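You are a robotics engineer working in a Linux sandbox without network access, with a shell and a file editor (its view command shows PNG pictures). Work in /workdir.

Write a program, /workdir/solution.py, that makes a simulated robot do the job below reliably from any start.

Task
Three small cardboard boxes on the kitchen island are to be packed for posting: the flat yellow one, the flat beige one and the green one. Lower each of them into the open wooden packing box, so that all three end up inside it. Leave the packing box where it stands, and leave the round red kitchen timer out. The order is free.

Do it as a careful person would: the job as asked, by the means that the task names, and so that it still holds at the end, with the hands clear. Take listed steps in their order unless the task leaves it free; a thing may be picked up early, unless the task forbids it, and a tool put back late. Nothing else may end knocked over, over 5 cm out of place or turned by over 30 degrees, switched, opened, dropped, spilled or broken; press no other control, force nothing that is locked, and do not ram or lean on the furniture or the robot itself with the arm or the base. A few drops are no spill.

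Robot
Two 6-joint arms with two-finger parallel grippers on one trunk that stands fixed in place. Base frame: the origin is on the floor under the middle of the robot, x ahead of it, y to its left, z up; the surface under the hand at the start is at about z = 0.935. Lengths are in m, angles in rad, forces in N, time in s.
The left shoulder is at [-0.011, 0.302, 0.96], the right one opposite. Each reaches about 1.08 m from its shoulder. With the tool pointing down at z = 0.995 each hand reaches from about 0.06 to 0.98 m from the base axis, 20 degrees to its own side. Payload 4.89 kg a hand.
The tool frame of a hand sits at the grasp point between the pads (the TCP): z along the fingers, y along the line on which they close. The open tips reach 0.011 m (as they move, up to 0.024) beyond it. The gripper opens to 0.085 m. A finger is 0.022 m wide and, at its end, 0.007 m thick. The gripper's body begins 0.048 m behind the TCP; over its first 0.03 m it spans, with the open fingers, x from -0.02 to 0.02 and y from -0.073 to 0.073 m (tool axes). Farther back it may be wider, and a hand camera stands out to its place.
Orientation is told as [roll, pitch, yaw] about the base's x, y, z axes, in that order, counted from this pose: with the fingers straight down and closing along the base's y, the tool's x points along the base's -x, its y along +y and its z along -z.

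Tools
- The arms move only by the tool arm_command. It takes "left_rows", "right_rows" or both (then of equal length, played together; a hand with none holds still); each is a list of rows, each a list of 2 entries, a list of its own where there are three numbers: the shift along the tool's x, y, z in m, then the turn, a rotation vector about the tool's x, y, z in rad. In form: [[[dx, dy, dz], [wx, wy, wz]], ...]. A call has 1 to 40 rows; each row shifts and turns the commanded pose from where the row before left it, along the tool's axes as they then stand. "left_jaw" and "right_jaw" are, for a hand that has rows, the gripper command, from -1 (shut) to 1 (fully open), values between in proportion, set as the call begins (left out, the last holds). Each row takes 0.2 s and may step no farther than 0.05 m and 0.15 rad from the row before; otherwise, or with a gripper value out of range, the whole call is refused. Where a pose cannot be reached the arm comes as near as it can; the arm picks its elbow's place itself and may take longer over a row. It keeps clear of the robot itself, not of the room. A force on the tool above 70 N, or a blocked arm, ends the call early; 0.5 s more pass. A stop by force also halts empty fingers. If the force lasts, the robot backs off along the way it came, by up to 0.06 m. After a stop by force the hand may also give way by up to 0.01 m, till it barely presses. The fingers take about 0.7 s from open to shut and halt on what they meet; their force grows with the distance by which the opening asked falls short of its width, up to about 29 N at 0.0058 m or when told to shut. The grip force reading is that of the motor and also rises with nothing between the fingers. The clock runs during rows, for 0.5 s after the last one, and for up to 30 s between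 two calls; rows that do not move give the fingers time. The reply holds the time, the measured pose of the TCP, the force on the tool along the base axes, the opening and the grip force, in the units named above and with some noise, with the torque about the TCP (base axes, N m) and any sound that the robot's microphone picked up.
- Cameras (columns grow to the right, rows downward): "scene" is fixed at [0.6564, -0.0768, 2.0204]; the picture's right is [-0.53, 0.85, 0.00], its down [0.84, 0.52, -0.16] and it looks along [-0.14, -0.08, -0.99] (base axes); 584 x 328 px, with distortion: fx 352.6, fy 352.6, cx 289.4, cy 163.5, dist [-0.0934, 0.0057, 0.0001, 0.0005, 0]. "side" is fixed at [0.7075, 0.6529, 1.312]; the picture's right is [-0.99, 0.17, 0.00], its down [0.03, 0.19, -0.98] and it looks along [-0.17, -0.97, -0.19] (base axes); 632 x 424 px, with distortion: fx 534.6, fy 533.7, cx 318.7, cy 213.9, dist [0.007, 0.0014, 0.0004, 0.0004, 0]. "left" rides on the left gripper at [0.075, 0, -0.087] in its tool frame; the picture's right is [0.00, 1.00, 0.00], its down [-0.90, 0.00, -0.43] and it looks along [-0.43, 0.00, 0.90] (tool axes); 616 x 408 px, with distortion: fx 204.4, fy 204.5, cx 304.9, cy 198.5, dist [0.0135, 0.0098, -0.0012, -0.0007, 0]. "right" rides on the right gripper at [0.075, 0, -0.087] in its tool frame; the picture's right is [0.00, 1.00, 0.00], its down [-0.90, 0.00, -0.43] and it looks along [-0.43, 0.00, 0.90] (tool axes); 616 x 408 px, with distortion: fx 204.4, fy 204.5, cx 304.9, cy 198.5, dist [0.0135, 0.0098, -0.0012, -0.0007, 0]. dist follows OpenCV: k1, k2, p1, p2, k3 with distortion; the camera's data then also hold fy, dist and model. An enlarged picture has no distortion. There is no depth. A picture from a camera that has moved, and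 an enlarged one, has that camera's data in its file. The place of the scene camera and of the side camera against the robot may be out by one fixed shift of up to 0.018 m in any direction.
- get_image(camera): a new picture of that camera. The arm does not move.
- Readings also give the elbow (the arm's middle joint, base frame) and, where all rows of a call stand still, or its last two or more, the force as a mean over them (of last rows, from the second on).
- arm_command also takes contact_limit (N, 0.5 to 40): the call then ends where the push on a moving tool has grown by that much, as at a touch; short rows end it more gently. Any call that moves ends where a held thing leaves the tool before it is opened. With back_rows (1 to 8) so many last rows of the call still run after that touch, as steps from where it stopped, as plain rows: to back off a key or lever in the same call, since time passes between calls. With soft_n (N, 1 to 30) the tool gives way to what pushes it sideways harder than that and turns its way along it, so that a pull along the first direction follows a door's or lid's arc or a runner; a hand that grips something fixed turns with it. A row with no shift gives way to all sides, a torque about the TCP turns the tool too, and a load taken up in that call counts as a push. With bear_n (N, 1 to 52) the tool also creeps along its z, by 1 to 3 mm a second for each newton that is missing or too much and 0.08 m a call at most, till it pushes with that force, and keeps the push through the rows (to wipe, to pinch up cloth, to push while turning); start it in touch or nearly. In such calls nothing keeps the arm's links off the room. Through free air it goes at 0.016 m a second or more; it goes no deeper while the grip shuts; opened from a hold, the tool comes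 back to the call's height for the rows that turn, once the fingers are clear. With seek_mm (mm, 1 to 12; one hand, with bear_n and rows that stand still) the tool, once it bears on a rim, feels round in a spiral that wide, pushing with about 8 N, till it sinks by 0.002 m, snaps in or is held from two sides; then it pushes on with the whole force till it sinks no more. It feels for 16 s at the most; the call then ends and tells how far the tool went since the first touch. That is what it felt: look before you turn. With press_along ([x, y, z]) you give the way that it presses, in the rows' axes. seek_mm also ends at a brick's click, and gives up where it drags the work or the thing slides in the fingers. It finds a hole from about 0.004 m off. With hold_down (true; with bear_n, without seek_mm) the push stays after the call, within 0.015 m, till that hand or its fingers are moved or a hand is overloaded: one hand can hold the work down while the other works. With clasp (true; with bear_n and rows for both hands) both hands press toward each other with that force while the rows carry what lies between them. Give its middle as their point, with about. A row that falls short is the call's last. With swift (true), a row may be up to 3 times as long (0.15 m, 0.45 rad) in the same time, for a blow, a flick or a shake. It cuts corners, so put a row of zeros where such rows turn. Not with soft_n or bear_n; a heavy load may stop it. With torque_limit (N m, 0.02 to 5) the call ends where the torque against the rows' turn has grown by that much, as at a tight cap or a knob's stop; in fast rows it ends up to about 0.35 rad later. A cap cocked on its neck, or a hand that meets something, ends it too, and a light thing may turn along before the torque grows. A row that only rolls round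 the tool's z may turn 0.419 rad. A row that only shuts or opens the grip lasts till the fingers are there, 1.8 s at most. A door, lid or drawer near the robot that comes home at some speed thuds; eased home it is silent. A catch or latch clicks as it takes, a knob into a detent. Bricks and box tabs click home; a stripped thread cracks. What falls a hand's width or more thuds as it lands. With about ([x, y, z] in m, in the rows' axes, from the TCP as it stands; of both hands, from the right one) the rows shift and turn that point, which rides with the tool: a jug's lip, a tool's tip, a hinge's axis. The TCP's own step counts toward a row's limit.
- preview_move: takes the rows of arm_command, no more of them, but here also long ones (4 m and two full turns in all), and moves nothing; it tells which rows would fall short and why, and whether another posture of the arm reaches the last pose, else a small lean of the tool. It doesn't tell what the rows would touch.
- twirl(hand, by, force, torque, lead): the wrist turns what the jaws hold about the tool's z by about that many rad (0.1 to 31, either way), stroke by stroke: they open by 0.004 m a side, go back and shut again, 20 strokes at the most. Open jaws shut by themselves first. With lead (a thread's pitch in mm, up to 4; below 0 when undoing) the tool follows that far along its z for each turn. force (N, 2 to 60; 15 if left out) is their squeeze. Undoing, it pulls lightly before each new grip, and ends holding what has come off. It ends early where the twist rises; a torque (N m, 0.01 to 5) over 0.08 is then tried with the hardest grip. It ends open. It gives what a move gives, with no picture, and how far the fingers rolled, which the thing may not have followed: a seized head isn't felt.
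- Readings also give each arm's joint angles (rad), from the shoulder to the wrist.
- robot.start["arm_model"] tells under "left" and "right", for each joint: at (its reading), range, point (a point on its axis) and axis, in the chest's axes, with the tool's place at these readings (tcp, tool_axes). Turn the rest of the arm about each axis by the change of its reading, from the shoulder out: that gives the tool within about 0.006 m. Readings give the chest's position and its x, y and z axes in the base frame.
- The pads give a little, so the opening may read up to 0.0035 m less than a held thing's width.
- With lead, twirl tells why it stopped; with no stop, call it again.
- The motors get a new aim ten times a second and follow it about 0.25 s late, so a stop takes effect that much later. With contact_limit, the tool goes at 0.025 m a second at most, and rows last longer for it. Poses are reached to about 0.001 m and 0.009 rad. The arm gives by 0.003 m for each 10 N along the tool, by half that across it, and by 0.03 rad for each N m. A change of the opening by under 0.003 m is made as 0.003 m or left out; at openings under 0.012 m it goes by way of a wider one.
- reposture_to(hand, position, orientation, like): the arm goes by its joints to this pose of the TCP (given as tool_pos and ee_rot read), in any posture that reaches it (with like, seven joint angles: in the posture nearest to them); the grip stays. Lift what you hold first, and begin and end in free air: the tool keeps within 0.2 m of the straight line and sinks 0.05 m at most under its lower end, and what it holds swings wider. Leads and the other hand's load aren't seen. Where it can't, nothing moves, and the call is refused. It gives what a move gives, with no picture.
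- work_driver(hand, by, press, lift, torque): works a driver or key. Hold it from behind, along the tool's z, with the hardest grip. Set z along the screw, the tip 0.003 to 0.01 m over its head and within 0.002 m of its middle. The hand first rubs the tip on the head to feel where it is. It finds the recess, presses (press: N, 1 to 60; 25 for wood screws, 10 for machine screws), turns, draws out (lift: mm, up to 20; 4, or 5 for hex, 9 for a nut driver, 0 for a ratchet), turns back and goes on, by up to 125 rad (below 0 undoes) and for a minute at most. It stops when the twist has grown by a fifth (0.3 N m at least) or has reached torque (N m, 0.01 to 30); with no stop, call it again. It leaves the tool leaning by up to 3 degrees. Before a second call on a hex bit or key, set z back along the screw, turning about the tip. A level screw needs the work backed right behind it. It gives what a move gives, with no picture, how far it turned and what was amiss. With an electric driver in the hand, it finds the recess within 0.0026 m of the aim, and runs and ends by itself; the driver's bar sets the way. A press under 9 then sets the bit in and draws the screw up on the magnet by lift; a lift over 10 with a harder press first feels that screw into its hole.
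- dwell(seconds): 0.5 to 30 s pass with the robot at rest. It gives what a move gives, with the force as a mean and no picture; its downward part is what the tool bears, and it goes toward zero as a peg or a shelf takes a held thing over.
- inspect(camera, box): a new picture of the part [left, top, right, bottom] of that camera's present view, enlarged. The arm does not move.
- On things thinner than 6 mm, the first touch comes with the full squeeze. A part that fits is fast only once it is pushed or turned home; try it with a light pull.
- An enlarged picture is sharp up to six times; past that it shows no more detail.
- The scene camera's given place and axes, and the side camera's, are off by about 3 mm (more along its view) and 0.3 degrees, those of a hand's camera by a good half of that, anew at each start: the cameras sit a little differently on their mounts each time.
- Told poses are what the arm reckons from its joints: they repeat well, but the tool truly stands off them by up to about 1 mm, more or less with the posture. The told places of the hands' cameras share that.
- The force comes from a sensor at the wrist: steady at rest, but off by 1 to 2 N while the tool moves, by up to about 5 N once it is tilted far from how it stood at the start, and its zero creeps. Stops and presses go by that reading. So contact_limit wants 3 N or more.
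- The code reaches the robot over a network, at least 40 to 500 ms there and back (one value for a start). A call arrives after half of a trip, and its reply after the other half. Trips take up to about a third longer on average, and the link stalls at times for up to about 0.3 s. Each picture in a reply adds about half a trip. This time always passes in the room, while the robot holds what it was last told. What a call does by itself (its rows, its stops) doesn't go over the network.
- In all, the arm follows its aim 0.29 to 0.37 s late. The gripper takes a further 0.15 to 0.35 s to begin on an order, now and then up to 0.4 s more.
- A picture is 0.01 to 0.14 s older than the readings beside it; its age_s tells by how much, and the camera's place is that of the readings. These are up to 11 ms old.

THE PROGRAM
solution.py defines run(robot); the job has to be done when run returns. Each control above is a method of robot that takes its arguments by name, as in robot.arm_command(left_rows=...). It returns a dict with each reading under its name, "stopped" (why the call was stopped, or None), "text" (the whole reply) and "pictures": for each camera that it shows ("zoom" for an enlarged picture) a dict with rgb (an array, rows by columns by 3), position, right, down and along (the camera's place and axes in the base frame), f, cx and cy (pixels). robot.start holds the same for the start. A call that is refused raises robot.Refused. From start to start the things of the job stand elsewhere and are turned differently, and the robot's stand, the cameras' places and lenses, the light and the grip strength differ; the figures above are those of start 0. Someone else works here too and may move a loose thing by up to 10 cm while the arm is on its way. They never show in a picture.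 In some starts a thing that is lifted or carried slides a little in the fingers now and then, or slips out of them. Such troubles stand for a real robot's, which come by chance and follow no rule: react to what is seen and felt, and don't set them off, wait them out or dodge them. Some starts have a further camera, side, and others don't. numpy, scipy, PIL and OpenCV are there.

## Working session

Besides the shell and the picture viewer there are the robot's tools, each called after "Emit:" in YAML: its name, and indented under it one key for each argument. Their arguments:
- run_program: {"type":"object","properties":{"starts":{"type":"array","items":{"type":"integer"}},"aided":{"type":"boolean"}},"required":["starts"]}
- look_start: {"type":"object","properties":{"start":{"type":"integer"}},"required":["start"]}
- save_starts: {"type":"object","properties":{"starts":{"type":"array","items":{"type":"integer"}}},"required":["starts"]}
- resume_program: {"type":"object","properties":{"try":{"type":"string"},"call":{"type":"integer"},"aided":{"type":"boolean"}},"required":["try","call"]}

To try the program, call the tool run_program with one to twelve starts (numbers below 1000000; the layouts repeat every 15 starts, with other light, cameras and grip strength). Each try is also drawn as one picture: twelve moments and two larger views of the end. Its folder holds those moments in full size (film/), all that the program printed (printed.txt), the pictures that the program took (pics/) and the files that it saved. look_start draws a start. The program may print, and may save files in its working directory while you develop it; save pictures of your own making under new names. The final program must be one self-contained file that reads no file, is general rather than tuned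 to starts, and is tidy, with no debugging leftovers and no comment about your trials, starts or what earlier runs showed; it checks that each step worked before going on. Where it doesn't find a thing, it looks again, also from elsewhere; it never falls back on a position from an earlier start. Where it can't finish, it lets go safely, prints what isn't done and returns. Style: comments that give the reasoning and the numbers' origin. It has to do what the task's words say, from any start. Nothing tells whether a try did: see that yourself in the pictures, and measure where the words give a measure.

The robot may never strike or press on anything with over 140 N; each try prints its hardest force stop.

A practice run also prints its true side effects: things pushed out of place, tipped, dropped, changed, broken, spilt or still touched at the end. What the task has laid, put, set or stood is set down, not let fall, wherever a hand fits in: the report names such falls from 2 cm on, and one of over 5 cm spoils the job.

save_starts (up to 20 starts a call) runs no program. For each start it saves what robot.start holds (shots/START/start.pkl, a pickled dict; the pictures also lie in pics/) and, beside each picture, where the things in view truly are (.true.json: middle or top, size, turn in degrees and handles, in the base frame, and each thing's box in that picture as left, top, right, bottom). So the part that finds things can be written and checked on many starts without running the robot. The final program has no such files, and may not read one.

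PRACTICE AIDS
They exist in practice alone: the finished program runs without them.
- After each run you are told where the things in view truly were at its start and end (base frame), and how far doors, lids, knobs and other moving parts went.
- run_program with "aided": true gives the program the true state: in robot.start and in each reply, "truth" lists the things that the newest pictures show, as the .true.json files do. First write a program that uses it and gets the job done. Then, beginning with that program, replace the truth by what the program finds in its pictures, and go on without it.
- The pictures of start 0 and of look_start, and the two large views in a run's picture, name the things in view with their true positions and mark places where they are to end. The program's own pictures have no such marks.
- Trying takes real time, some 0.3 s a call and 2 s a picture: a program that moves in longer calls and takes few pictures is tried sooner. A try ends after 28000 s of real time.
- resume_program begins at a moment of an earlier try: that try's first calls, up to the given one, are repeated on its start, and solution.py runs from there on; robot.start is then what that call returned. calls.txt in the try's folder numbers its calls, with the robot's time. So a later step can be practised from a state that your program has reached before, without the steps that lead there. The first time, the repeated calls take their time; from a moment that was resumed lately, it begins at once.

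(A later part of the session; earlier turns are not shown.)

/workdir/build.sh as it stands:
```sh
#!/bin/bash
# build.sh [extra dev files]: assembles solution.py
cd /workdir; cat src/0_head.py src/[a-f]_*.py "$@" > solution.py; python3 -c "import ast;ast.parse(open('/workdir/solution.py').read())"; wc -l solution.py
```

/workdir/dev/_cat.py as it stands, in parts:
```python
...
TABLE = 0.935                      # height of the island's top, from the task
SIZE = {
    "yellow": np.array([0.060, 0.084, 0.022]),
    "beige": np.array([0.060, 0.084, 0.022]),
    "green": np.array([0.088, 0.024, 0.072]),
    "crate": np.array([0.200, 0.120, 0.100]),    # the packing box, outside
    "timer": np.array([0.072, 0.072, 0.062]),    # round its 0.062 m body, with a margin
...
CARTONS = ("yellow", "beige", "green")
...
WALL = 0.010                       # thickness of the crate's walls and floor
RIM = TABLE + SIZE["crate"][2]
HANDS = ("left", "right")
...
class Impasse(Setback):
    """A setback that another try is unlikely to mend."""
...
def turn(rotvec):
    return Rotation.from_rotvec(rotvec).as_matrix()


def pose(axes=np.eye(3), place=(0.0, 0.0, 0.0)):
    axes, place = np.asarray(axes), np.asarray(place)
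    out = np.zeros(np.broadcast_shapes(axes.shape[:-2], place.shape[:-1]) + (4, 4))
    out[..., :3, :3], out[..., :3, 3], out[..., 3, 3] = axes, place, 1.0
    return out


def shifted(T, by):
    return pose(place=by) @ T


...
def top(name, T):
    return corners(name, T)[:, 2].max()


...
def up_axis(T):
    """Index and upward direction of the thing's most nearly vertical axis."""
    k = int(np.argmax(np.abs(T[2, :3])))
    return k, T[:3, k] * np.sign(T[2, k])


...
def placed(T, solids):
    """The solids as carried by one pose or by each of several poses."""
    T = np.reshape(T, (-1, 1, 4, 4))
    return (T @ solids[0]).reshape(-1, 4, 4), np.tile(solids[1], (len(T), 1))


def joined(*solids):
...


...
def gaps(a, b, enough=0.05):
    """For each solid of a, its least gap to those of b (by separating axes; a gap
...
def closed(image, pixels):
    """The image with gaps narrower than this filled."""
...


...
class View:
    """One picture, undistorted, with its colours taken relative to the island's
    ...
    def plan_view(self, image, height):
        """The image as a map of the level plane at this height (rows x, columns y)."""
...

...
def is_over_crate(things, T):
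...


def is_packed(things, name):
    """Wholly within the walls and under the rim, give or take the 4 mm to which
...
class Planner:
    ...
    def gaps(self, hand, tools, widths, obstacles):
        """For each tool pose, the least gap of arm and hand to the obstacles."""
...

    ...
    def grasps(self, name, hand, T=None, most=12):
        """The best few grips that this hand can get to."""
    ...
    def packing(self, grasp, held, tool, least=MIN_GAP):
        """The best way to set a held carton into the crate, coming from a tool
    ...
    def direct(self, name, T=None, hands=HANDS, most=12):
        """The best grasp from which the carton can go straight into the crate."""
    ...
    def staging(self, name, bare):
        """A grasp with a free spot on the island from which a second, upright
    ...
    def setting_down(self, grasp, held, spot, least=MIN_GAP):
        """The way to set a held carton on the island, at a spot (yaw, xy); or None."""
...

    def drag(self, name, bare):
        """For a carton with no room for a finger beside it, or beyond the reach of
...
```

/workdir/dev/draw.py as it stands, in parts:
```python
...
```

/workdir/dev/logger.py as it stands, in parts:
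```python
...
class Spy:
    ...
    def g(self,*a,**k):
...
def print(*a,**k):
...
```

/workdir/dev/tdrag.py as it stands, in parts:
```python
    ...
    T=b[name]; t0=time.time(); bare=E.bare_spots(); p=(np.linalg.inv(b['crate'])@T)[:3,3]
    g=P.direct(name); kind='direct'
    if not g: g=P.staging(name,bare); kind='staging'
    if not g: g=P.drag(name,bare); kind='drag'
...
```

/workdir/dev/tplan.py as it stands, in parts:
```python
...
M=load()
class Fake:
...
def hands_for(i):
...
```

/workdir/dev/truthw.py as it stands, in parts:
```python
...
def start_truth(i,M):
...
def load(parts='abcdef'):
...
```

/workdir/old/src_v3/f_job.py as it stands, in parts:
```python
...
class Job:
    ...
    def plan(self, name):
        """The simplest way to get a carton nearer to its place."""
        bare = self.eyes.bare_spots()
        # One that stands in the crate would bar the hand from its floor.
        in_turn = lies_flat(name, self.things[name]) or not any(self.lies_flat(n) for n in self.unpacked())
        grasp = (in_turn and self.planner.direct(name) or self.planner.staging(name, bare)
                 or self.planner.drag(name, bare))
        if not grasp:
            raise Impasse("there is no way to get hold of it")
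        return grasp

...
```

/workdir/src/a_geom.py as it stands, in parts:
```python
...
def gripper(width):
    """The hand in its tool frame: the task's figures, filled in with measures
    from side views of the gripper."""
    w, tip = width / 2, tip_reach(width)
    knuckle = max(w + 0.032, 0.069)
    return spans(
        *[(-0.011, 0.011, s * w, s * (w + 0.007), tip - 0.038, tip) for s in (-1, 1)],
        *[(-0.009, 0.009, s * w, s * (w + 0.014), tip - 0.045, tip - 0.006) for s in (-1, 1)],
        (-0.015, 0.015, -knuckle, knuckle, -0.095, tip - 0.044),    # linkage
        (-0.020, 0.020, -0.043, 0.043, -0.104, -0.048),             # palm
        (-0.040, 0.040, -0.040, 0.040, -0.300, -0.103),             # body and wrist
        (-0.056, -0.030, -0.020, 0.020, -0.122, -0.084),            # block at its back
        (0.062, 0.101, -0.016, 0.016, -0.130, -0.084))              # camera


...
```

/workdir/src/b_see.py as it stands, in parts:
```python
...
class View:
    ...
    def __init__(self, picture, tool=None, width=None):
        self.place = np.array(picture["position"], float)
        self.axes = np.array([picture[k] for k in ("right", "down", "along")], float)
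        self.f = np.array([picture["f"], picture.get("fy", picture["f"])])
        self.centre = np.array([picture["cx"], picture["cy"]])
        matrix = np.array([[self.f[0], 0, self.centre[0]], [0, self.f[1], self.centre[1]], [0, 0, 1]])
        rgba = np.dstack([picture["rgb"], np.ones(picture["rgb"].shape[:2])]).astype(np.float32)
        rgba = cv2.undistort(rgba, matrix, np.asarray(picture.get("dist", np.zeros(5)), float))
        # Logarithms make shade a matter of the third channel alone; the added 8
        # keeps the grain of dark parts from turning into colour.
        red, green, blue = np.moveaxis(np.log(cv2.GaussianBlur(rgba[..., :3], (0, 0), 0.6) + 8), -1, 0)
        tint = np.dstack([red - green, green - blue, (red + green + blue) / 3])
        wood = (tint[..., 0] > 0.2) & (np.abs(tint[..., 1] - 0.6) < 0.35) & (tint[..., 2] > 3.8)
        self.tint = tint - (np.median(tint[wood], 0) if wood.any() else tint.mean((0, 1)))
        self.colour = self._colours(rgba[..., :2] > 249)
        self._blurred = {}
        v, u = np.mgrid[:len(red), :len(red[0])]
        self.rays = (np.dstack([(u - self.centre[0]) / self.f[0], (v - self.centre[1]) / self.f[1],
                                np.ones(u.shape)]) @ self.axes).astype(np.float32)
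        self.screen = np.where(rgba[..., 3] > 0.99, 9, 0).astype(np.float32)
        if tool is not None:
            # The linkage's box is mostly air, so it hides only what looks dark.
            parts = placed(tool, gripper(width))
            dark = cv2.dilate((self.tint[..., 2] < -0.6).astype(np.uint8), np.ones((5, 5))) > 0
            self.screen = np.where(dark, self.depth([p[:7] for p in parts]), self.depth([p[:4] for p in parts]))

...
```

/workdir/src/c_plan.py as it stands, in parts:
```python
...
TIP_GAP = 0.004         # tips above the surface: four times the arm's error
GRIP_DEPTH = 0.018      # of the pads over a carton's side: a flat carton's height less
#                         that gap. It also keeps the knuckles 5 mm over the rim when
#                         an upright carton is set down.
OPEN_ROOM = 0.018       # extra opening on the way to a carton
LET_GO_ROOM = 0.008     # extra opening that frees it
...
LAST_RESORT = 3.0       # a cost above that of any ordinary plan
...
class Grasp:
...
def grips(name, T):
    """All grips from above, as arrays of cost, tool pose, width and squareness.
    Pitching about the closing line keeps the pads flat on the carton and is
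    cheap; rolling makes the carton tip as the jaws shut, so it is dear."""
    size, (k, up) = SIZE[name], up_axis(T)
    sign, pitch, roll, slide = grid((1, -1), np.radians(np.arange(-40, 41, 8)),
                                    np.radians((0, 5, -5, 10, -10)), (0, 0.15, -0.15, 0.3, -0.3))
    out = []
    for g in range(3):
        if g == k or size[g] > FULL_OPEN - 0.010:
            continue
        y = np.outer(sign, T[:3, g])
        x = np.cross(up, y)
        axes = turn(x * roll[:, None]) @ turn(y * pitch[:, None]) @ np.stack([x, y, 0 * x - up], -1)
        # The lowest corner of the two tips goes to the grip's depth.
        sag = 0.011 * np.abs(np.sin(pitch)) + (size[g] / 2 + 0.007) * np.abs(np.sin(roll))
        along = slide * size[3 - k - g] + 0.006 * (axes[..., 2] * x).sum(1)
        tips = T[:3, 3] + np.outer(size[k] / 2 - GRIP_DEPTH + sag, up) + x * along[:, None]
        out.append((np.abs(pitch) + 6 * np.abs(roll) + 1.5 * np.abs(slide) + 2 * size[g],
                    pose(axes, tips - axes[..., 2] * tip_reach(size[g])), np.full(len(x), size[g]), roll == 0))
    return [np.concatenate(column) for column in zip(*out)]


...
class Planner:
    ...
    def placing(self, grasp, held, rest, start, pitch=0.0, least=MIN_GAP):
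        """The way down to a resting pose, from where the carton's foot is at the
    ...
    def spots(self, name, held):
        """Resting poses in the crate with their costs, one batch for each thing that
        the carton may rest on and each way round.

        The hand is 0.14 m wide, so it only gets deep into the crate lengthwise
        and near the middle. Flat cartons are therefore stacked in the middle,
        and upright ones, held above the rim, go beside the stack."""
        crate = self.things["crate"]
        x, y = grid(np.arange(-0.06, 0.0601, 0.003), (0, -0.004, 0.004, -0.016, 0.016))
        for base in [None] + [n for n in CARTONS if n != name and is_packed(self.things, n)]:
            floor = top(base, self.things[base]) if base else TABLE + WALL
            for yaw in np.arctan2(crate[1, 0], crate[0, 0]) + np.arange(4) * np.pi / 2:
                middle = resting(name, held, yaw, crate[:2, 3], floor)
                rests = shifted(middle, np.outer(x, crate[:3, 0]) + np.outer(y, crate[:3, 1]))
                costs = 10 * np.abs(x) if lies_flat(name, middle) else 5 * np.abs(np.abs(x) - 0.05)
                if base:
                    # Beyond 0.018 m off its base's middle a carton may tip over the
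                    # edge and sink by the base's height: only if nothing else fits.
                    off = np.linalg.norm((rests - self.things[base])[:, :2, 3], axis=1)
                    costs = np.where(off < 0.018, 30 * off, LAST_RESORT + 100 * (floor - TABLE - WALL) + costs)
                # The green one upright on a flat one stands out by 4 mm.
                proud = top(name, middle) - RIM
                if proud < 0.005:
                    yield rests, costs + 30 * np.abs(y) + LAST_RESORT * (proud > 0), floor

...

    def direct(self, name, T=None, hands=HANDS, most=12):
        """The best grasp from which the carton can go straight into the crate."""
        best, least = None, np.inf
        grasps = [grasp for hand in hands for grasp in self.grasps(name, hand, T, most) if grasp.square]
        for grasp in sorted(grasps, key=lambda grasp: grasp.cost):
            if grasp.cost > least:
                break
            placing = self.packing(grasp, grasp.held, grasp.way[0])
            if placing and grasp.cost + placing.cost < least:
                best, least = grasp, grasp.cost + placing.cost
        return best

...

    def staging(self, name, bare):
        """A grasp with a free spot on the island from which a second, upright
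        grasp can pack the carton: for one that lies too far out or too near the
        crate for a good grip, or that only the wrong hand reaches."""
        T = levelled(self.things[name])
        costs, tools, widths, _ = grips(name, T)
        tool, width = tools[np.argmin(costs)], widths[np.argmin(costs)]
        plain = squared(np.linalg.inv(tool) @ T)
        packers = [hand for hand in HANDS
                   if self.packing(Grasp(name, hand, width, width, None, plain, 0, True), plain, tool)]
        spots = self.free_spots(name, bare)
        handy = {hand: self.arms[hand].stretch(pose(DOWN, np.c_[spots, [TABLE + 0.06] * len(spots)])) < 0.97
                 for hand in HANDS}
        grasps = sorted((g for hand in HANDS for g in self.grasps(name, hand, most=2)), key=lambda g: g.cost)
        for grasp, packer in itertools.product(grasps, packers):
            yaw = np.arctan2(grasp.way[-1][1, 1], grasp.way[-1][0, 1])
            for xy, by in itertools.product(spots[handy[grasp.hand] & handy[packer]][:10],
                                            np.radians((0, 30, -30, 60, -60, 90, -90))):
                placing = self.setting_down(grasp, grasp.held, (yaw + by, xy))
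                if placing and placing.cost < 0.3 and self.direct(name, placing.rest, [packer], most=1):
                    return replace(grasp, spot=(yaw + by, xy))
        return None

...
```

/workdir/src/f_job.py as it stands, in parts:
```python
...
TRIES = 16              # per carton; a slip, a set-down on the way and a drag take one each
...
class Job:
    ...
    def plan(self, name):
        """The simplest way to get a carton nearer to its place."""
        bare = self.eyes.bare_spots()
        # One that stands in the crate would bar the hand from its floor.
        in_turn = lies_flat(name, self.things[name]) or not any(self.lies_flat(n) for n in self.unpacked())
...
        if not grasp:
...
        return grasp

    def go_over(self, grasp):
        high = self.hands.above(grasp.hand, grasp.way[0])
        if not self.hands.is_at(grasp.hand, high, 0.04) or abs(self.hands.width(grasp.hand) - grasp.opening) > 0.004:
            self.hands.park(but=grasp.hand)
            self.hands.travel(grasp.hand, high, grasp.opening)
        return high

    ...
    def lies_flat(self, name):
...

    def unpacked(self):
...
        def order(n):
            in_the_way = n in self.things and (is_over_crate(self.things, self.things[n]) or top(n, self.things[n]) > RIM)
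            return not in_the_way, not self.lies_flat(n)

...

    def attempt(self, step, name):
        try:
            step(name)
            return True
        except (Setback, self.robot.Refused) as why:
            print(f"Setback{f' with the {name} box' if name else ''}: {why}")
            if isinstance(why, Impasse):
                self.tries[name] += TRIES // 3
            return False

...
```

Emit:
run_program:
  starts: [255,256,257,258,259,260]
  aided: true

```text
start 255: the program ran to its end; ended at 279 s after 113 calls; force stops 0; side effects: none; picture: runs/019_start255/film.png
truly, at the start (base frame, m): seed box middle [0.59, -0.257, 0.946], turned -122.0 degrees; comb box middle [0.876, -0.198, 0.985], turned 0.0 degrees; seed box middle [0.687, -0.435, 0.946], turned -72.0 degrees; stock cube box middle [0.52, -0.025, 0.971], turned -134.0 degrees
truly, at the end (base frame, m): seed box middle [0.877, -0.197, 0.956], turned -180.0 degrees; comb box middle [0.876, -0.198, 0.985], turned 0.0 degrees; seed box middle [0.872, -0.199, 0.978], turned 0.0 degrees; stock cube box middle [0.819, -0.2, 0.981], turned -90.0 degrees
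truly, parts that move: dial turns from 0 (shut) to 355 (open) degrees: 0 at the start, 0 to 0 on the way, 0 at the end; island upper left drawer slides from 0 (shut) to 440 (open) mm: 0 at the start, 0 to 0 on the way, 0 at the end; island upper right drawer slides from 0 (shut) to 440 (open) mm: 0 at the start, 0 to 0 on the way, 0 at the end
    FAULT yellow outside wall by -0.003 pic 4
    found 6 yellow (-0.090 -0.019) z 1.046 up 2 tilt 0
    FAULT beige outside wall by 0.019 pic 16
    found 18 beige (-0.094 -0.166) z 0.946 up 2 tilt 0
    FAULT green outside wall by -0.009 pic 28
    found 30 green (-0.094 0.027) z 1.071 up 2 tilt 0
    in hand 34 green [-2.  0. 10.] 10
All three boxes are inside the packing box.
t 278.7 pics 38 cpu 53

start 256: the program ran to its end; ended at 249 s after 91 calls; force stops 0; side effects: none; picture: runs/019_start256/film.png
truly, at the start (base frame, m): seed box middle [0.666, -0.064, 0.946], turned 154.0 degrees; comb box middle [0.549, 0.127, 0.985], turned -39.0 degrees; seed box middle [0.847, -0.252, 0.946], turned -35.0 degrees; stock cube box middle [0.498, 0.416, 0.971], turned -123.0 degrees; dial middle [0.83, 0.313, 0.983], turned to 0.0 degrees (shut 0.0, open 355.0); kitchen timer middle [0.83, 0.313, 0.952], turned -90.0 degrees
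truly, at the end (base frame, m): seed box middle [0.547, 0.128, 0.956], turned 140.0 degrees; comb box middle [0.549, 0.127, 0.985], turned -39.0 degrees; seed box middle [0.546, 0.127, 0.978], turned -40.0 degrees; stock cube box middle [0.506, 0.16, 0.981], turned -129.0 degrees
truly, parts that move: dial turns from 0 (shut) to 355 (open) degrees: 0 at the start, 0 to 0 on the way, 0 at the end; island upper left drawer slides from 0 (shut) to 440 (open) mm: 0 at the start, 0 to 0 on the way, 0 at the end
    SLIP t 75.7 crate frame -0.374 0.086 z 1.080
    found 11 beige (-0.431 0.099) z 0.946 up 2 tilt 0
    FAULT green outside wall by -0.027 pic 21
    found 23 green (0.075 -0.006) z 1.038 up 2 tilt 44
    ERR 26 look green green 9 mm tilt 43
All three boxes are inside the packing box.
t 248.6 pics 31 cpu 43

start 257: the program ran to its end; ended at 564 s after 184 calls; force stops 0; side effects: stock cube box was dropped, not set down; picture: runs/019_start257/film.png
truly, at the start (base frame, m): seed box middle [0.405, -0.134, 0.946], turned 67.0 degrees; comb box middle [0.456, 0.001, 0.985], turned -171.0 degrees; seed box middle [0.6, -0.337, 0.946], turned -128.0 degrees; stock cube box middle [0.46, 0.394, 0.971], turned -140.0 degrees
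truly, at the end (base frame, m): seed box middle [0.43, -0.004, 0.956], turned 9.0 degrees; comb box middle [0.456, 0.001, 0.985], turned -171.0 degrees; seed box middle [0.401, -0.007, 0.978], turned -170.0 degrees; stock cube box middle [0.465, 0.008, 0.98], turned 11.0 degrees; pastry board middle [0.625, -0.735, 0.949], turned -90.0 degrees
truly, parts that move: island upper left drawer slides from 0 (shut) to 440 (open) mm: 0 at the start, 0 to 0 on the way, 0 at the end; dial turns from 0 (shut) to 355 (open) degrees: 0 at the start, 0 to 0 on the way, 0 at the end; island upper right drawer slides from 0 (shut) to 440 (open) mm: 0 at the start, 0 to 0 on the way, 0 at the end
look green green 25 mm tilt 0
    ERR 19 look green green 25 mm tilt 0
    plan green drag [-0.02 -0.01  0.  ]
Setback with the green box: the fingertips did not meet it
    found 22 green (0.021 0.006) z 1.001 up 1 tilt 0
    ERR 22 ring green 24 mm tilt 0
    ERR 24 look green green 22 mm tilt 0
Setback with the green box: there is no way to get hold of it
    found 27 green (0.016 0.006) z 1.001 up 1 tilt 0
    ERR 27 ring green 22 mm tilt 0
    ERR 29 look green green 25 mm tilt 0
    ERR 30 look green green 25 mm tilt 0
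    plan green drag [-0.021 -0.01   0.   ]
Setback with the green box: the fingertips did not meet it
    found 33 green (0.021 0.006) z 1.001 up 1 tilt 0
    ERR 33 ring green 24 mm tilt 0
    ERR 35 look green green 25 mm tilt 0
    ERR 36 look green green 22 mm tilt 0
    ERR 37 look green green 24 mm tilt 0
    plan green drag [-0.017 -0.005  0.   ]
Setback with the green box: the fingertips did not meet it
    found 40 green (0.021 0.006) z 1.001 up 1 tilt 0
    ERR 40 ring green 24 mm tilt 0
    ERR 42 look green green 25 mm tilt 0
    ERR 43 look green green 25 mm tilt 0
    plan green drag [-0.021 -0.01   0.   ]
Setback with the green box: the fingertips did not meet it
    found 46 green (0.022 0.006) z 1.001 up 1 tilt 0
    ERR 46 ring green 24 mm tilt 0
    ERR 48 look green green 25 mm tilt 0
    ERR 49 look green green 25 mm tilt 0
    plan green drag [-0.021 -0.01   0.   ]
Setback with the green box: the fingertips did not meet it
    found 52 green (0.022 0.006) z 1.001 up 1 tilt 0
    ERR 52 ring green 24 mm tilt 0
    ERR 54 look green green 25 mm tilt 0
    ERR 55 look green green 25 mm tilt 0
    plan green drag [-0.02  -0.011  0.   ]
Setback with the green box: the fingertips did not meet it
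    found 58 green (0.021 0.007) z 1.001 up 1 tilt 0
    ERR 58 ring green 24 mm tilt 0
    ERR 60 look green green 25 mm tilt 0
    ERR 61 look green green 25 mm tilt 0
    plan green drag [-0.02  -0.009  0.   ]
Setback with the green box: the fingertips did not meet it
    found 64 green (0.021 0.006) z 1.001 up 1 tilt 0
    ERR 64 ring green 24 mm tilt 0
    ERR 66 look green green 26 mm tilt 0
    ERR 67 look green green 25 mm tilt 0
    plan green drag [-0.022 -0.01   0.   ]
Setback with the green box: the fingertips did not meet it
    found 70 green (0.021 0.006) z 1.001 up 1 tilt 0
    ERR 70 ring green 24 mm tilt 0
Not done: the green box fell into the packing box and could not be set down anew.
t 561.1 pics 73 cpu 112

start 258: the program ran to its end; ended at 270 s after 108 calls; force stops 0; side effects: none; picture: runs/019_start258/film.png
truly, at the start (base frame, m): seed box middle [0.659, -0.128, 0.946], turned 72.0 degrees; comb box middle [0.609, 0.064, 0.985], turned 88.0 degrees; seed box middle [0.983, -0.4, 0.946], turned 178.0 degrees; stock cube box middle [0.552, 0.264, 0.971], turned -66.0 degrees
truly, at the end (base frame, m): seed box middle [0.61, 0.065, 0.956], turned -91.0 degrees; comb box middle [0.609, 0.064, 0.985], turned 88.0 degrees; seed box middle [0.609, 0.065, 0.978], turned -92.0 degrees; stock cube box middle [0.61, 0.116, 0.981], turned -2.0 degrees
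truly, parts that move: dial turns from 0 (shut) to 355 (open) degrees: 0 at the start, 0 to 0 on the way, 0 at the end; island upper left drawer slides from 0 (shut) to 440 (open) mm: 0 at the start, 0 to 0 on the way, 0 at the end
    FAULT yellow outside wall by 0.002 pic 4
    found 6 yellow (-0.170 -0.013) z 0.946 up 2 tilt 0
    in hand 10 yellow [-3.  0.  5.] 5
    plan beige staging
    FAULT beige outside wall by 0.038 pic 21
    161.9 ['heard: thud']
    found 23 beige (-0.136 -0.057) z 0.946 up 2 tilt 0
All three boxes are inside the packing box.
t 269.8 pics 36 cpu 51

start 259: the program ran to its end; ended at 786 s after 299 calls; force stops 0; side effects: none; picture: runs/019_start259/film.png
truly, at the start (base frame, m): seed box middle [0.696, -0.175, 0.946], turned 35.0 degrees; comb box middle [0.721, 0.106, 0.985], turned 143.0 degrees; seed box middle [1.018, -0.343, 0.946], turned 117.0 degrees; stock cube box middle [0.854, 0.383, 0.971], turned 11.0 degrees
truly, at the end (base frame, m): seed box middle [0.677, 0.137, 0.987], turned 53.0 degrees; comb box middle [0.721, 0.106, 0.985], turned 143.0 degrees; seed box middle [0.718, 0.106, 0.956], turned -37.0 degrees; stock cube box middle [0.758, 0.312, 0.947], turned 3.0 degrees
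truly, parts that move: dial turns from 0 (shut) to 355 (open) degrees: 0 at the start, 0 to 0 on the way, 0 at the end; island upper left drawer slides from 0 (shut) to 440 (open) mm: 0 at the start, 0 to 0 on the way, 0 at the end
    FAULT yellow outside wall by -0.042 pic 4
    found 6 yellow (-0.040 -0.020) z 0.987 up 1 tilt 19
    plan yellow staging
    FAULT beige outside wall by 0.018 pic 16
    found 18 beige (-0.186 0.073) z 0.946 up 2 tilt 0
    SLIP t 262.9 crate frame 0.044 -0.286 z 1.066
    found 34 green (0.052 -0.291) z 0.971 up 2 tilt 0
    SLIP t 305.1 crate frame 0.043 -0.278 z 1.110
    found 40 green (0.073 -0.314) z 0.947 up 1 tilt 0
    plan green drag [-0.019 -0.046  0.   ]
    found 46 green (0.060 -0.269) z 0.947 up 1 tilt 0
    plan green drag [-0.021 -0.002  0.   ]
    found 51 green (0.080 -0.254) z 0.947 up 1 tilt 0
    plan green drag [-0.024 -0.     0.   ]
    ERR 54 look crate crate 8 mm tilt 0
    found 56 green (0.099 -0.240) z 0.947 up 1 tilt 0
    plan green drag [-0.025 -0.024  0.   ]
    found 61 green (0.106 -0.207) z 0.947 up 1 tilt 0
    plan green drag [-0.002 -0.025  0.   ]
    found 66 green (0.093 -0.188) z 0.947 up 1 tilt 0
    plan green drag [-0.024 -0.002  0.   ]
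    found 71 green (0.111 -0.173) z 0.947 up 1 tilt 0
    plan green drag [0.023 0.    0.   ]
    found 76 green (0.096 -0.184) z 0.947 up 1 tilt 0
    plan green drag [-0.021  0.     0.   ]
    found 81 green (0.110 -0.174) z 0.947 up 1 tilt 0
    plan green drag [0.022 0.    0.   ]
    found 86 green (0.096 -0.184) z 0.947 up 1 tilt 0
    plan green drag [-0.02 -0.    0.  ]
    found 91 green (0.112 -0.172) z 0.947 up 1 tilt 0
    plan green drag [0.024 0.    0.   ]
    ERR 94 look crate crate 7 mm tilt 0
    found 96 green (0.094 -0.185) z 0.947 up 1 tilt 0
    plan green drag [-0.021  0.     0.   ]
    found 101 green (0.112 -0.172) z 0.947 up 1 tilt 0
    plan green drag [0.024 0.    0.   ]
    found 106 green (0.095 -0.185) z 0.947 up 1 tilt 0
Not done: the green box is not seen inside the packing box.
t 786.0 pics 108 cpu 166

start 260: the program ran to its end; ended at 170 s after 72 calls; force stops 0; side effects: none; picture: runs/019_start260/film.png
truly, at the start (base frame, m): seed box middle [0.426, -0.214, 0.946], turned -122.0 degrees; comb box middle [0.628, 0.097, 0.985], turned 61.0 degrees; seed box middle [0.738, -0.211, 0.946], turned 121.0 degrees; stock cube box middle [0.393, 0.393, 0.971], turned -35.0 degrees; dial middle [0.78, 0.341, 0.983], turned to 0.0 degrees (shut 0.0, open 355.0); kitchen timer middle [0.78, 0.341, 0.952], turned -90.0 degrees
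truly, at the end (base frame, m): seed box middle [0.627, 0.097, 0.956], turned -119.0 degrees; comb box middle [0.628, 0.097, 0.985], turned 61.0 degrees; seed box middle [0.627, 0.098, 0.978], turned 61.0 degrees; stock cube box middle [0.653, 0.14, 0.981], turned -29.0 degrees
truly, parts that move: dial turns from 0 (shut) to 355 (open) degrees: 0 at the start, 0 to 0 on the way, 0 at the end; island upper left drawer slides from 0 (shut) to 440 (open) mm: 0 at the start, 0 to 0 on the way, 0 at the end
    FAULT green outside wall by -0.001 pic 14
    found 16 green (0.066 0.056) z 1.074 up 2 tilt 3
All three boxes are inside the packing box.
t 170.3 pics 24 cpu 34
```

```bash
cd /workdir && head -30 dev/tplan.py && python3 - <<'E'
p='src/f_job.py'; s=open(p).read()
a=s.index('    def unpacked(self):'); b=s.index('    def attempt(')
s=s[:a]+'''    def unpacked(self):
        """The cartons to work on, in order. One that fell into the crate is set down
        anew, and one that stands in it has to make way for any that lie flat. These
        and any on the rim go first, then the flat ones."""
        def order(n):
            in_the_way = n in self.things and (is_over_crate(self.things, self.things[n]) or top(n, self.things[n]) > RIM)
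            return not in_the_way, not self.lies_flat(n)

        names = [n for n in CARTONS if self.tries[n] < TRIES]
        todo = [n for n in names if n in self.fallen or not is_packed(self.things, n)]
        if any(self.lies_flat(n) for n in todo):
            todo = [n for n in names if n in todo or not self.lies_flat(n)]
        return sorted(todo, key=order)

'''+s[b:]
s=s.replace('''        grasp = (in_turn and self.planner.direct(name) or self.planner.staging(name, bare)
                 or self.planner.drag(name, bare))
        if not grasp:
            raise Impasse("there is no way to get hold of it")
''','''        grasp = in_turn and self.planner.direct(name) or self.planner.staging(name, bare)
        if not grasp and not any(self.planner.grasps(name, hand, most=1) for hand in HANDS):
            grasp = self.planner.drag(name, bare)
        if not grasp:
            raise Impasse("there is no way to take it and set it down")
''')
open(p,'w').write(s)
E
./build.sh dev/logger.py
```

```text
import sys,time; sys.path.insert(0,'/workdir/dev')
from truthw import *
M=load()
class Fake:
    def __init__(s,start): s.start=start
def hands_for(i):
    s=pickle.load(open(f'/workdir/shots/{i}/start.pkl','rb')); H=M.Hands(Fake(s)); H.now=dict(s)
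    for h in M.HANDS: H.now[h+'_tool_pos']=M.PARK[h]; H.now[h+'_ee_rot']=[0,0,0]
    return H
def lean(T): return round(np.degrees(np.arccos(min(1,-T[2,2]))))
if __name__=='__main__':
  for i in range(15):
    H=hands_for(i); th=start_truth(i,M); P=M.Planner(H,th)
    for n in M.CARTONS:
        t0=time.time(); d=P.direct(n)
        if d:
            g=d; p=P.packing(g,g.held,g.way[0]); print(i,n,g.hand,'cost %.2f %.2f'%(g.cost,p.cost),'lean',lean(g.way[-1]),lean(p.way[0]),lean(p.way[-1]),(np.linalg.inv(th['crate'])@p.rest)[:3,3].round(3),'%.1fs'%(time.time()-t0)); th[n]=p.rest
        else:
            print(i,n,'NO DIRECT',[(h,[(round(g.cost,2),lean(g.way[-1]),g.square) for g in P.grasps(n,h,most=1)]) for h in M.HANDS],'%.1fs'%(time.time()-t0))
            th.pop(n)
1575 solution.py
```

```bash
cd /workdir && cat > dev/tchain.py <<'E'
from tplan import *
from collections import Counter
def chain(i,seed):
    rng=np.random.default_rng(seed*100+i)
    s=pickle.load(open(f'/workdir/shots/{i}/start.pkl','rb')); J=M.Job(Fake(s)); J.hands.now=hands_for(i).now
    th=J.things; th.update(start_truth(i,M)); J.eyes.overview=M.View(s['pictures']['scene']); notes=[]
    wood=M.closed(J.eyes.overview.plan_view(J.eyes.overview.colour['wood'],M.TABLE),25)>.5
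    def free(n,T,g=0.002):
        box=lambda m,X:M.placed(X,(M.pose()[None],M.SIZE[m][None]/2))
        c=((T[:2,3]-np.array(M.AREA)[:,0])/M.CELL).astype(int)
        return M.gaps(box(n,T),M.joined(*[box(m,X) for m,X in th.items() if m!=n])).min()>g and 0.39<T[0,3]<1.06 and -.45<T[1,3]<.43
    who=rng.choice(['crate','yellow','beige','green','green','green'])
    for _ in range(200):
        a=rng.uniform(0,7); T=M.shifted(th[who],rng.uniform(0,.1)*np.array([np.cos(a),np.sin(a),0]))
        if who!='crate':
            k=rng.choice(3,p=(.15,.6,.25) if who=='green' else (.15,.15,.7)); R=M.turn(rng.uniform(0,7)*M.EZ)@np.roll(np.eye(3),2-k,0)
            T=M.pose(R,(*T[:2,3],M.TABLE+np.abs(R[2])@M.SIZE[who]/2))
        if free(who,T): th[who]=T; break
    what=f'{who} up {M.up_axis(th[who])[0]} at {th[who][:2,3].round(2)}'
    while J.unpacked():
        n=J.unpacked()[0]; J.tries[n]+=1
        try: g=J.plan(n)
        except M.Setback as e: J.tries[n]=99; notes.append(n+':NONE'); continue
        if g.pull is not None: th[n]=M.shifted(th[n],g.pull); notes.append(n+':drag')
        elif g.spot: th[n]=J.planner.setting_down(g,g.held,g.spot).rest; notes.append(n+':stage')
        else:
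            p=J.planner.packing(g,g.held,g.way[0]); th[n]=p.rest
            if p.cost>3: notes.append(n+':lastresort')
    ok=all(M.is_packed(th,n) for n in M.CARTONS)
    return ok,what,notes
if __name__=='__main__':
    C=Counter()
    for seed in range(int(sys.argv[1]),int(sys.argv[2])):
        for i in range(15):
            ok,what,notes=chain(i,seed); C[ok]+=1
            if not ok or len(notes)>1 or 'drag' in str(notes) or 'last' in str(notes): print(seed,i,'ok' if ok else 'FAIL',what,notes[:6],flush=True)
    print(C)
E
cd dev; (OMP_NUM_THREADS=1 timeout 560 python3 tchain.py 0 5 > /tmp/c1.txt 2>&1 & OMP_NUM_THREADS=1 timeout 560 python3 tchain.py 5 10 > /tmp/c2.txt 2>&1; wait); cat /tmp/c1.txt /tmp/c2.txt
```

```text
0 7 ok green up 1 at [0.79 0.34] ['beige:stage', 'green:stage']
1 7 FAIL crate up 2 at [ 0.84 -0.2 ] ['beige:NONE', 'green:lastresort']
1 11 ok beige up 2 at [ 0.99 -0.02] ['beige:drag']
4 8 FAIL beige up 0 at [ 0.81 -0.26] ['green:NONE']
Counter({True: 73, False: 2})
5 7 ok green up 1 at [0.71 0.4 ] ['beige:stage', 'green:stage']
6 10 FAIL beige up 0 at [ 0.82 -0.37] ['green:NONE']
7 7 FAIL yellow up 0 at [ 0.6  -0.18] ['beige:stage', 'green:NONE']
7 11 ok beige up 2 at [ 1.   -0.03] ['beige:drag', 'beige:stage']
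8 2 FAIL beige up 0 at [ 0.59 -0.33] ['green:NONE']
8 4 FAIL beige up 0 at [ 1.03 -0.44] ['green:NONE']
9 3 ok green up 2 at [0.56 0.21] ['beige:stage', 'green:stage']
Counter({True: 71, False: 4})
```

```bash
cd /workdir/dev && sed -i 's/    return ok,what,notes/    global LAST; LAST=J\n    return ok,what,notes/' tchain.py && cat > t3.py <<'E'
import tchain; from tchain import *
for seed,i in ((4,8),(6,10),(7,7),(1,7)):
    print(chain(i,seed)); J=tchain.LAST; th=J.things
    for n in M.CARTONS:
        X=np.linalg.inv(th['crate'])@th[n]; print('  ',n,X[:3,3].round(3),X[:3,:3].round(1).tolist())
    n='green' if seed!=1 else 'beige'
    print([(h,[(round(g.cost,2),g.width,g.square) for g in J.planner.grasps(n,h,most=2)]) for h in M.HANDS])
E
python3 t3.py
```

```text
(False, 'beige up 0 at [ 0.81 -0.26]', ['green:NONE'])
   yellow [ 0.    -0.    -0.029] [[1.0, 0.0, 0.0], [-0.0, 1.0, 0.0], [0.0, 0.0, 1.0]]
   beige [ 0.    -0.     0.012] [[0.0, -1.0, -0.0], [0.0, 0.0, -1.0], [1.0, 0.0, 0.0]]
   green [-0.133 -0.132 -0.014] [[0.6, 0.8, 0.0], [-0.8, 0.6, 0.0], [0.0, 0.0, 1.0]]
[('left', [(np.float64(0.71), np.float64(0.024), np.True_), (np.float64(0.71), np.float64(0.024), np.True_)]), ('right', [(np.float64(0.74), np.float64(0.024), np.True_), (np.float64(0.74), np.float64(0.024), np.True_)])]
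(False, 'beige up 0 at [ 0.82 -0.37]', ['green:NONE'])
   yellow [ 0.     0.    -0.029] [[-1.0, 0.0, 0.0], [-0.0, -1.0, 0.0], [0.0, 0.0, 1.0]]
   beige [0.    0.    0.012] [[0.0, 1.0, -0.0], [0.0, 0.0, 1.0], [1.0, 0.0, 0.0]]
   green [ 0.234  0.286 -0.014] [[-0.2, -1.0, 0.0], [1.0, -0.2, 0.0], [0.0, 0.0, 1.0]]
[('left', [(np.float64(0.65), np.float64(0.024), np.True_), (np.float64(0.69), np.float64(0.024), np.True_)]), ('right', [])]
(False, 'yellow up 0 at [ 0.6  -0.18]', ['beige:stage', 'green:NONE'])
   yellow [ 0.    -0.     0.012] [[0.0, -1.0, -0.0], [0.0, 0.0, -1.0], [1.0, 0.0, 0.0]]
   beige [ 0.    -0.    -0.029] [[-1.0, -0.0, 0.0], [0.0, -1.0, 0.0], [0.0, 0.0, 1.0]]
   green [-0.23   0.451 -0.014] [[0.7, 0.7, 0.0], [-0.7, 0.7, 0.0], [0.0, 0.0, 1.0]]
[('left', [(np.float64(0.7), np.float64(0.024), np.True_), (np.float64(0.72), np.float64(0.024), np.True_)]), ('right', [])]
(False, 'crate up 2 at [ 0.84 -0.2 ]', ['beige:NONE', 'green:lastresort'])
   yellow [ 0.    -0.    -0.029] [[-1.0, -0.0, 0.0], [0.0, -1.0, 0.0], [0.0, 0.0, 1.0]]
   beige [ 0.168 -0.033 -0.039] [[-0.7, 0.7, 0.0], [-0.7, -0.7, 0.0], [0.0, 0.0, 1.0]]
   green [-0.018  0.     0.018] [[1.0, 0.0, 0.0], [-0.0, 1.0, 0.0], [0.0, 0.0, 1.0]]
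[('left', []), ('right', [])]
```

```bash
cd /workdir && python3 - <<'E'
p='src/c_plan.py'; s=open(p).read()
s=s.replace('''                costs = 10 * np.abs(x) if lies_flat(name, middle) else 5 * np.abs(np.abs(x) - 0.05)
''','''                upright = not lies_flat(name, middle)
                costs = 5 * np.abs(np.abs(x) - 0.05) if upright else 10 * np.abs(x)
''')
s=s.replace('''                    costs = np.where(off < 0.018, 30 * off, LAST_RESORT + 100 * (floor - TABLE - WALL) + costs)
''','''                    costs = np.where(off < 0.018, 30 * off + LAST_RESORT * upright,
                                     LAST_RESORT + 100 * (floor - TABLE - WALL) + costs)
''')
s=s.replace('''    def direct(self, name, T=None, hands=HANDS, most=12):
        """The best grasp from which the carton can go straight into the crate."""
''','''    def direct(self, name, limit, T=None, hands=HANDS, most=12):
        """The best grasp from which the carton can go straight into the crate, at a
        cost within the limit."""
''')
s=s.replace('''            if placing and grasp.cost + placing.cost < least:''','''            if placing and placing.cost < limit and grasp.cost + placing.cost < least:''')
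s=s.replace('def staging(self, name, bare):','def staging(self, name, limit, bare):')
s=s.replace('''        packers = [hand for hand in HANDS
                   if self.packing(Grasp(name, hand, width, width, None, plain, 0, True), plain, tool)]
''','''        packings = [self.packing(Grasp(name, hand, width, width, None, plain, 0, True), plain, tool) for hand in HANDS]
        packers = [hand for hand, packing in zip(HANDS, packings) if packing and packing.cost < limit]
''')
s=s.replace('self.direct(name, placing.rest, [packer], most=1)','self.direct(name, limit, placing.rest, [packer], most=1)')
open(p,'w').write(s)
p='src/f_job.py'; s=open(p).read()
a=s.index('        grasp = in_turn and self.planner.direct(name)'); b=s.index('    def go_over(')
s=s[:a]+'''        for limit in (LAST_RESORT, np.inf):
            grasp = in_turn and self.planner.direct(name, limit) or self.planner.staging(name, limit, bare)
            if grasp:
                return grasp
        if not any(self.planner.grasps(name, hand, most=1) for hand in HANDS):
            grasp = self.planner.drag(name, bare)
        if not grasp:
            raise Impasse("there is no way to take it and set it down")
        return grasp

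'''+s[b:]
open(p,'w').write(s)
E
./build.sh dev/logger.py; cd dev;  (OMP_NUM_THREADS=1 timeout 560 python3 tchain.py 0 9 > /tmp/c1.txt 2>&1 & OMP_NUM_THREADS=1 timeout 560 python3 tchain.py 9 18 > /tmp/c2.txt 2>&1; wait); cat /tmp/c1.txt /tmp/c2.txt
```

```text
1581 solution.py
0 7 ok green up 1 at [0.79 0.34] ['beige:stage', 'green:stage']
1 7 FAIL crate up 2 at [ 0.84 -0.2 ] ['beige:NONE', 'green:stage']
1 11 ok beige up 2 at [ 0.99 -0.02] ['beige:drag']
1 12 ok yellow up 0 at [ 0.63 -0.2 ] ['yellow:lastresort']
4 8 FAIL beige up 0 at [ 0.81 -0.26] ['beige:lastresort', 'green:NONE']
4 13 ok yellow up 0 at [ 0.53 -0.13] ['yellow:lastresort']
5 7 ok green up 1 at [0.71 0.4 ] ['beige:stage', 'green:stage']
6 10 FAIL beige up 0 at [ 0.82 -0.37] ['beige:lastresort', 'green:NONE']
7 7 FAIL yellow up 0 at [ 0.6  -0.18] ['beige:stage', 'yellow:lastresort', 'green:NONE']
7 8 ok beige up 0 at [ 0.88 -0.23] ['beige:lastresort']
7 11 ok beige up 2 at [ 1.   -0.03] ['beige:drag', 'beige:stage']
7 13 ok beige up 0 at [ 0.57 -0.3 ] ['beige:lastresort']
8 2 FAIL beige up 0 at [ 0.59 -0.33] ['beige:lastresort', 'green:NONE']
8 4 FAIL beige up 0 at [ 1.03 -0.44] ['beige:lastresort', 'green:NONE']
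Counter({True: 129, False: 6})
9 3 ok green up 2 at [0.56 0.21] ['beige:stage', 'green:stage']
10 11 FAIL yellow up 0 at [0.46 0.14] ['yellow:lastresort', 'green:NONE']
11 0 FAIL beige up 0 at [ 0.69 -0.36] ['beige:lastresort', 'green:NONE']
14 7 ok green up 1 at [0.79 0.38] ['beige:stage', 'green:stage']
14 14 ok beige up 0 at [ 0.72 -0.07] ['beige:lastresort']
15 7 ok green up 1 at [0.65 0.37] ['beige:stage', 'green:stage']
16 2 ok beige up 0 at [ 0.64 -0.27] ['beige:lastresort']
16 9 ok beige up 2 at [ 0.97 -0.16] ['beige:drag']
16 12 FAIL yellow up 0 at [ 0.61 -0.18] ['yellow:lastresort', 'green:NONE']
17 11 ok beige up 2 at [ 1.05 -0.05] ['beige:drag', 'beige:drag', 'beige:stage']
17 12 FAIL beige up 0 at [ 0.88 -0.29] ['beige:lastresort', 'green:NONE']
Counter({True: 131, False: 4})
```

```bash
cd /workdir && cat dev/grip.py; ls runs/002_start0 runs/002_start0/pics runs/003_start0 | head -80
```

```text
import pickle,numpy as np,cv2
out=pickle.load(open('runs/003_start0/grip.pkl','rb'))
ims=[]
for k,((p,R),c,w) in enumerate(out):
    if k in (4,): continue
    ax=0 if k==0 else 1
    u=np.arange(-0.11,0.11,0.00035); z=np.arange(-0.22,0.04,0.00035)
    U,Z=np.meshgrid(u,z)
    P=p+U[...,None]*R[:,ax]+Z[...,None]*R[:,2]-c['position']
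    d=P@c['along']
    im=cv2.remap(c['rgb'][...,::-1],(c['cx']+c['f']*(P@c['right'])/d).astype('f4'),(c['cy']+c['f']*(P@c['down'])/d).astype('f4'),cv2.INTER_CUBIC)
    im=(255*(im/255.)**0.6).astype('u1')
    for a in np.arange(-0.1,0.101,0.02):
        x=int((a+0.11)/0.00035); cv2.line(im,(x,0),(x,im.shape[0]),(0,255,0),1); cv2.putText(im,f'{a*1000:.0f}',(x,12),0,0.4,(0,0,255))
    for a in np.arange(-0.2,0.03,0.02):
        y=int((a+0.22)/0.00035); cv2.line(im,(0,y),(im.shape[1],y),(0,255,0),1); cv2.putText(im,f'{a*1000:.0f}',(0,y),0,0.4,(0,0,255))
    ims.append(im)
cv2.imwrite('dev/m.png',np.hstack([ims[0],ims[1],ims[3]]))
runs/002_start0:
calls.txt
film
film.png
pics
printed.txt
solution.py

runs/002_start0/pics:
000_left.json
000_left.png
000_right.json
000_right.png
000_scene.json
000_scene.png
000_side.json
000_side.png
002_right.json
002_right.png
003_zoom.json
003_zoom.png
004_zoom.json
004_zoom.png
009_right.json
009_right.png
017_right.json
017_right.png
019_right.json
019_right.png
021_zoom.json
021_zoom.png
024_zoom.json
024_zoom.png
030_right.json
030_right.png
033_right.json
033_right.png
034_zoom.json
034_zoom.png
037_right.json
037_right.png

runs/003_start0:
calls.txt
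film
film.png
grip.pkl
pics
printed.txt
solution.py
```

```bash
cd /workdir && python3 - <<'E'
p='src/a_geom.py'; s=open(p).read()
s=s.replace('''        (-0.015, 0.015, -knuckle, knuckle, -0.095, tip - 0.044),    # linkage
''','''        *[(-0.015, 0.015, -y, y, -0.095, tip - back)                # linkage, widening in steps
          for y, back in zip(np.linspace(w + 0.032, knuckle, 3), (0.044, 0.056, 0.068))],
''')
open(p,'w').write(s)
p='src/b_see.py'; s=open(p).read()
s=s.replace('p[:7] for p in parts','p[:9] for p in parts')
open(p,'w').write(s)
p='src/c_plan.py'; s=open(p).read()
a=s.index('GRIP_DEPTH = 0.018'); b=s.index('OPEN_ROOM =')
s=s[:a]+'''GRIP_DEPTH = 0.018      # of the pads over a carton's side: a flat carton's height less that gap
UPRIGHT_TIPS = 0.051    # least height of the tips over an upright carton's foot; the
#                         linkage is then 0.005 m over the rim when it is set down
'''+s[b:]
s=s.replace('''    size, (k, up) = SIZE[name], up_axis(T)
    sign, pitch''','''    size, (k, up) = SIZE[name], up_axis(T)
    height = max(size[k] - GRIP_DEPTH, 0 if lies_flat(name, T) else UPRIGHT_TIPS) - size[k] / 2
    sign, pitch''')
s=s.replace('np.outer(size[k] / 2 - GRIP_DEPTH + sag, up)','np.outer(height + sag, up)')
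open(p,'w').write(s)
E
./build.sh dev/logger.py; cat > dev/grip2.py <<'E'
import sys; sys.path.insert(0,'/workdir/dev')
from draw import *
M=load()
out=pickle.load(open('/workdir/runs/003_start0/grip.pkl','rb')); ims=[]
print([w for _,_,w in out])
for k,((p,R),c,w) in enumerate(out):
    if k not in (1,2,3): continue
    u=np.arange(-0.1,0.1,0.0004); z=np.arange(-0.14,0.04,0.0004); U,Z=np.meshgrid(u,z)
    P=p+U[...,None]*R[:,1]+Z[...,None]*R[:,2]-c['position']; d=P@c['along']
    im=cv2.remap(c['rgb'][...,::-1],(c['cx']+c['f']*(P@c['right'])/d).astype('f4'),(c['cy']+c['f']*(P@c['down'])/d).astype('f4'),cv2.INTER_CUBIC)
    im=(255*(im/255.)**0.6).astype('u1')
    for T,h in list(zip(*M.gripper(w)))[:8]:
        a,b=[(int((T[1,3]+s*h[1]+.1)/.0004),int((T[2,3]+s*h[2]+.14)/.0004)) for s in (-1,1)]; cv2.rectangle(im,a,b,(0,255,0),1)
    ims.append(im)
cv2.imwrite('/workdir/dev/m.png',np.hstack(ims))
E
python3 dev/grip2.py
```

```text
1583 solution.py
[0.085, 0.085, 0.07, 0.06, 0.03]
```

View /workdir/dev/m.png

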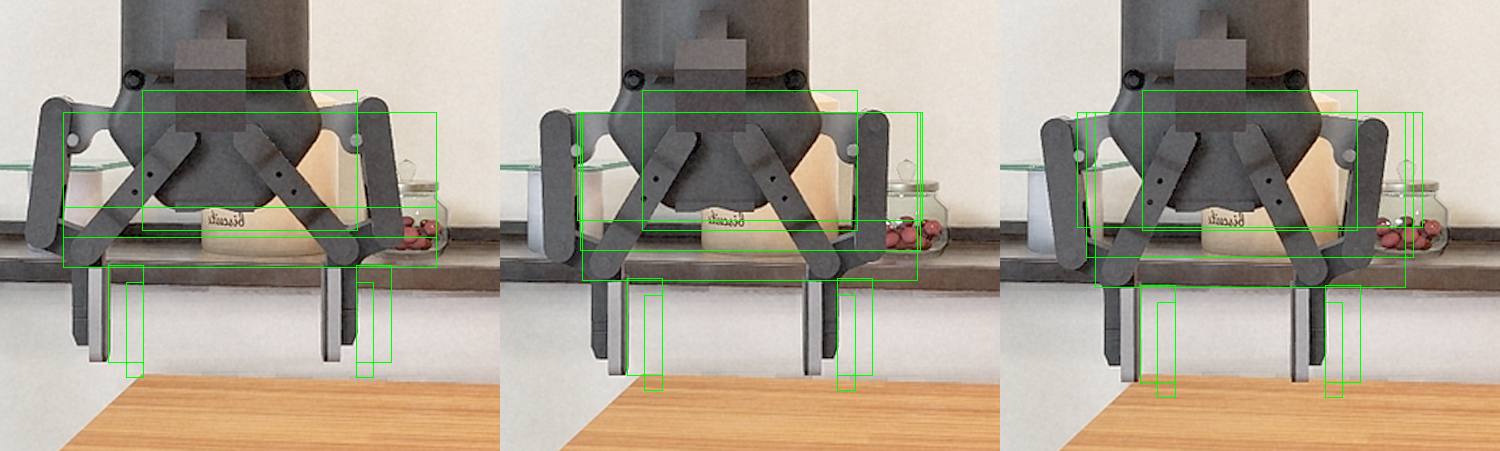

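```bash
cd /workdir && python3 - <<'E'
p='src/a_geom.py'; s=open(p).read()
s=s.replace('''for y, back in zip(np.linspace(w + 0.032, knuckle, 3), (0.044, 0.056, 0.068))],''','''for y, back in zip(np.minimum((w + 0.039, w + 0.050, knuckle), knuckle), (0.044, 0.056, 0.068))],''')
open(p,'w').write(s)
s=open('dev/tdrag.py').read()
s=s.replace("P.direct(name)","P.direct(name,np.inf)").replace("P.staging(name,bare)","P.staging(name,np.inf,bare)")
open('dev/tdrag.py','w').write(s)
E
./build.sh dev/logger.py; cd dev;  (OMP_NUM_THREADS=1 timeout 560 python3 tchain.py 4 14 > /tmp/c1.txt 2>&1 & OMP_NUM_THREADS=1 timeout 560 python3 tdrag.py > /tmp/c2.txt 2>&1; wait); cat /tmp/c1.txt; grep -v direct /tmp/c2.txt
```

```text
1583 solution.py
5 7 ok green up 1 at [0.71 0.4 ] ['beige:stage', 'green:stage']
7 7 ok yellow up 0 at [ 0.6  -0.18] ['beige:stage', 'green:stage']
7 11 ok beige up 2 at [ 1.   -0.03] ['beige:drag', 'beige:stage']
9 3 ok green up 2 at [0.56 0.21] ['beige:stage', 'green:stage']
Counter({True: 150})
0 yellow (-0.055 -0.008) z 0.960 tilt 1 NONE None 0.2s
2 green (0.042 0.026) z 0.986 tilt 3 drag [-0.042 -0.026  0.   ] 0.2s
8 green (0.044 0.129) z 0.947 tilt 0 staging False 1.7s
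15 green (0.044 0.001) z 0.957 tilt 0 drag [-0.021 -0.039  0.   ] 0.5s
21 green (0.049 -0.118) z 0.947 tilt 0 drag [-0.037  0.047  0.   ] 0.2s
28 beige (0.018 0.001) z 0.956 tilt 0 staging False 0.8s
30 yellow (0.057 -0.005) z 0.956 tilt 0 NONE None 0.3s
Traceback (most recent call last):
  File "/workdir/dev/tdrag.py", line 6, in <module>
    E.overview=M.View(logof('014_start'+run)[0]['pic'])
                      ~~~~~^^^^^^^^^^^^^^^^^
  File "/workdir/dev/show.py", line 6, in logof
    def logof(run): return pickle.load(open(glob.glob(f'/workdir/runs/{run}*/log.pkl')[0],'rb'))
                                            ~~~~~~~~~~~~~~~~~~~~~~~~~~~~~~~~~~~~~~~~~~^^^
IndexError: list index out of range
```

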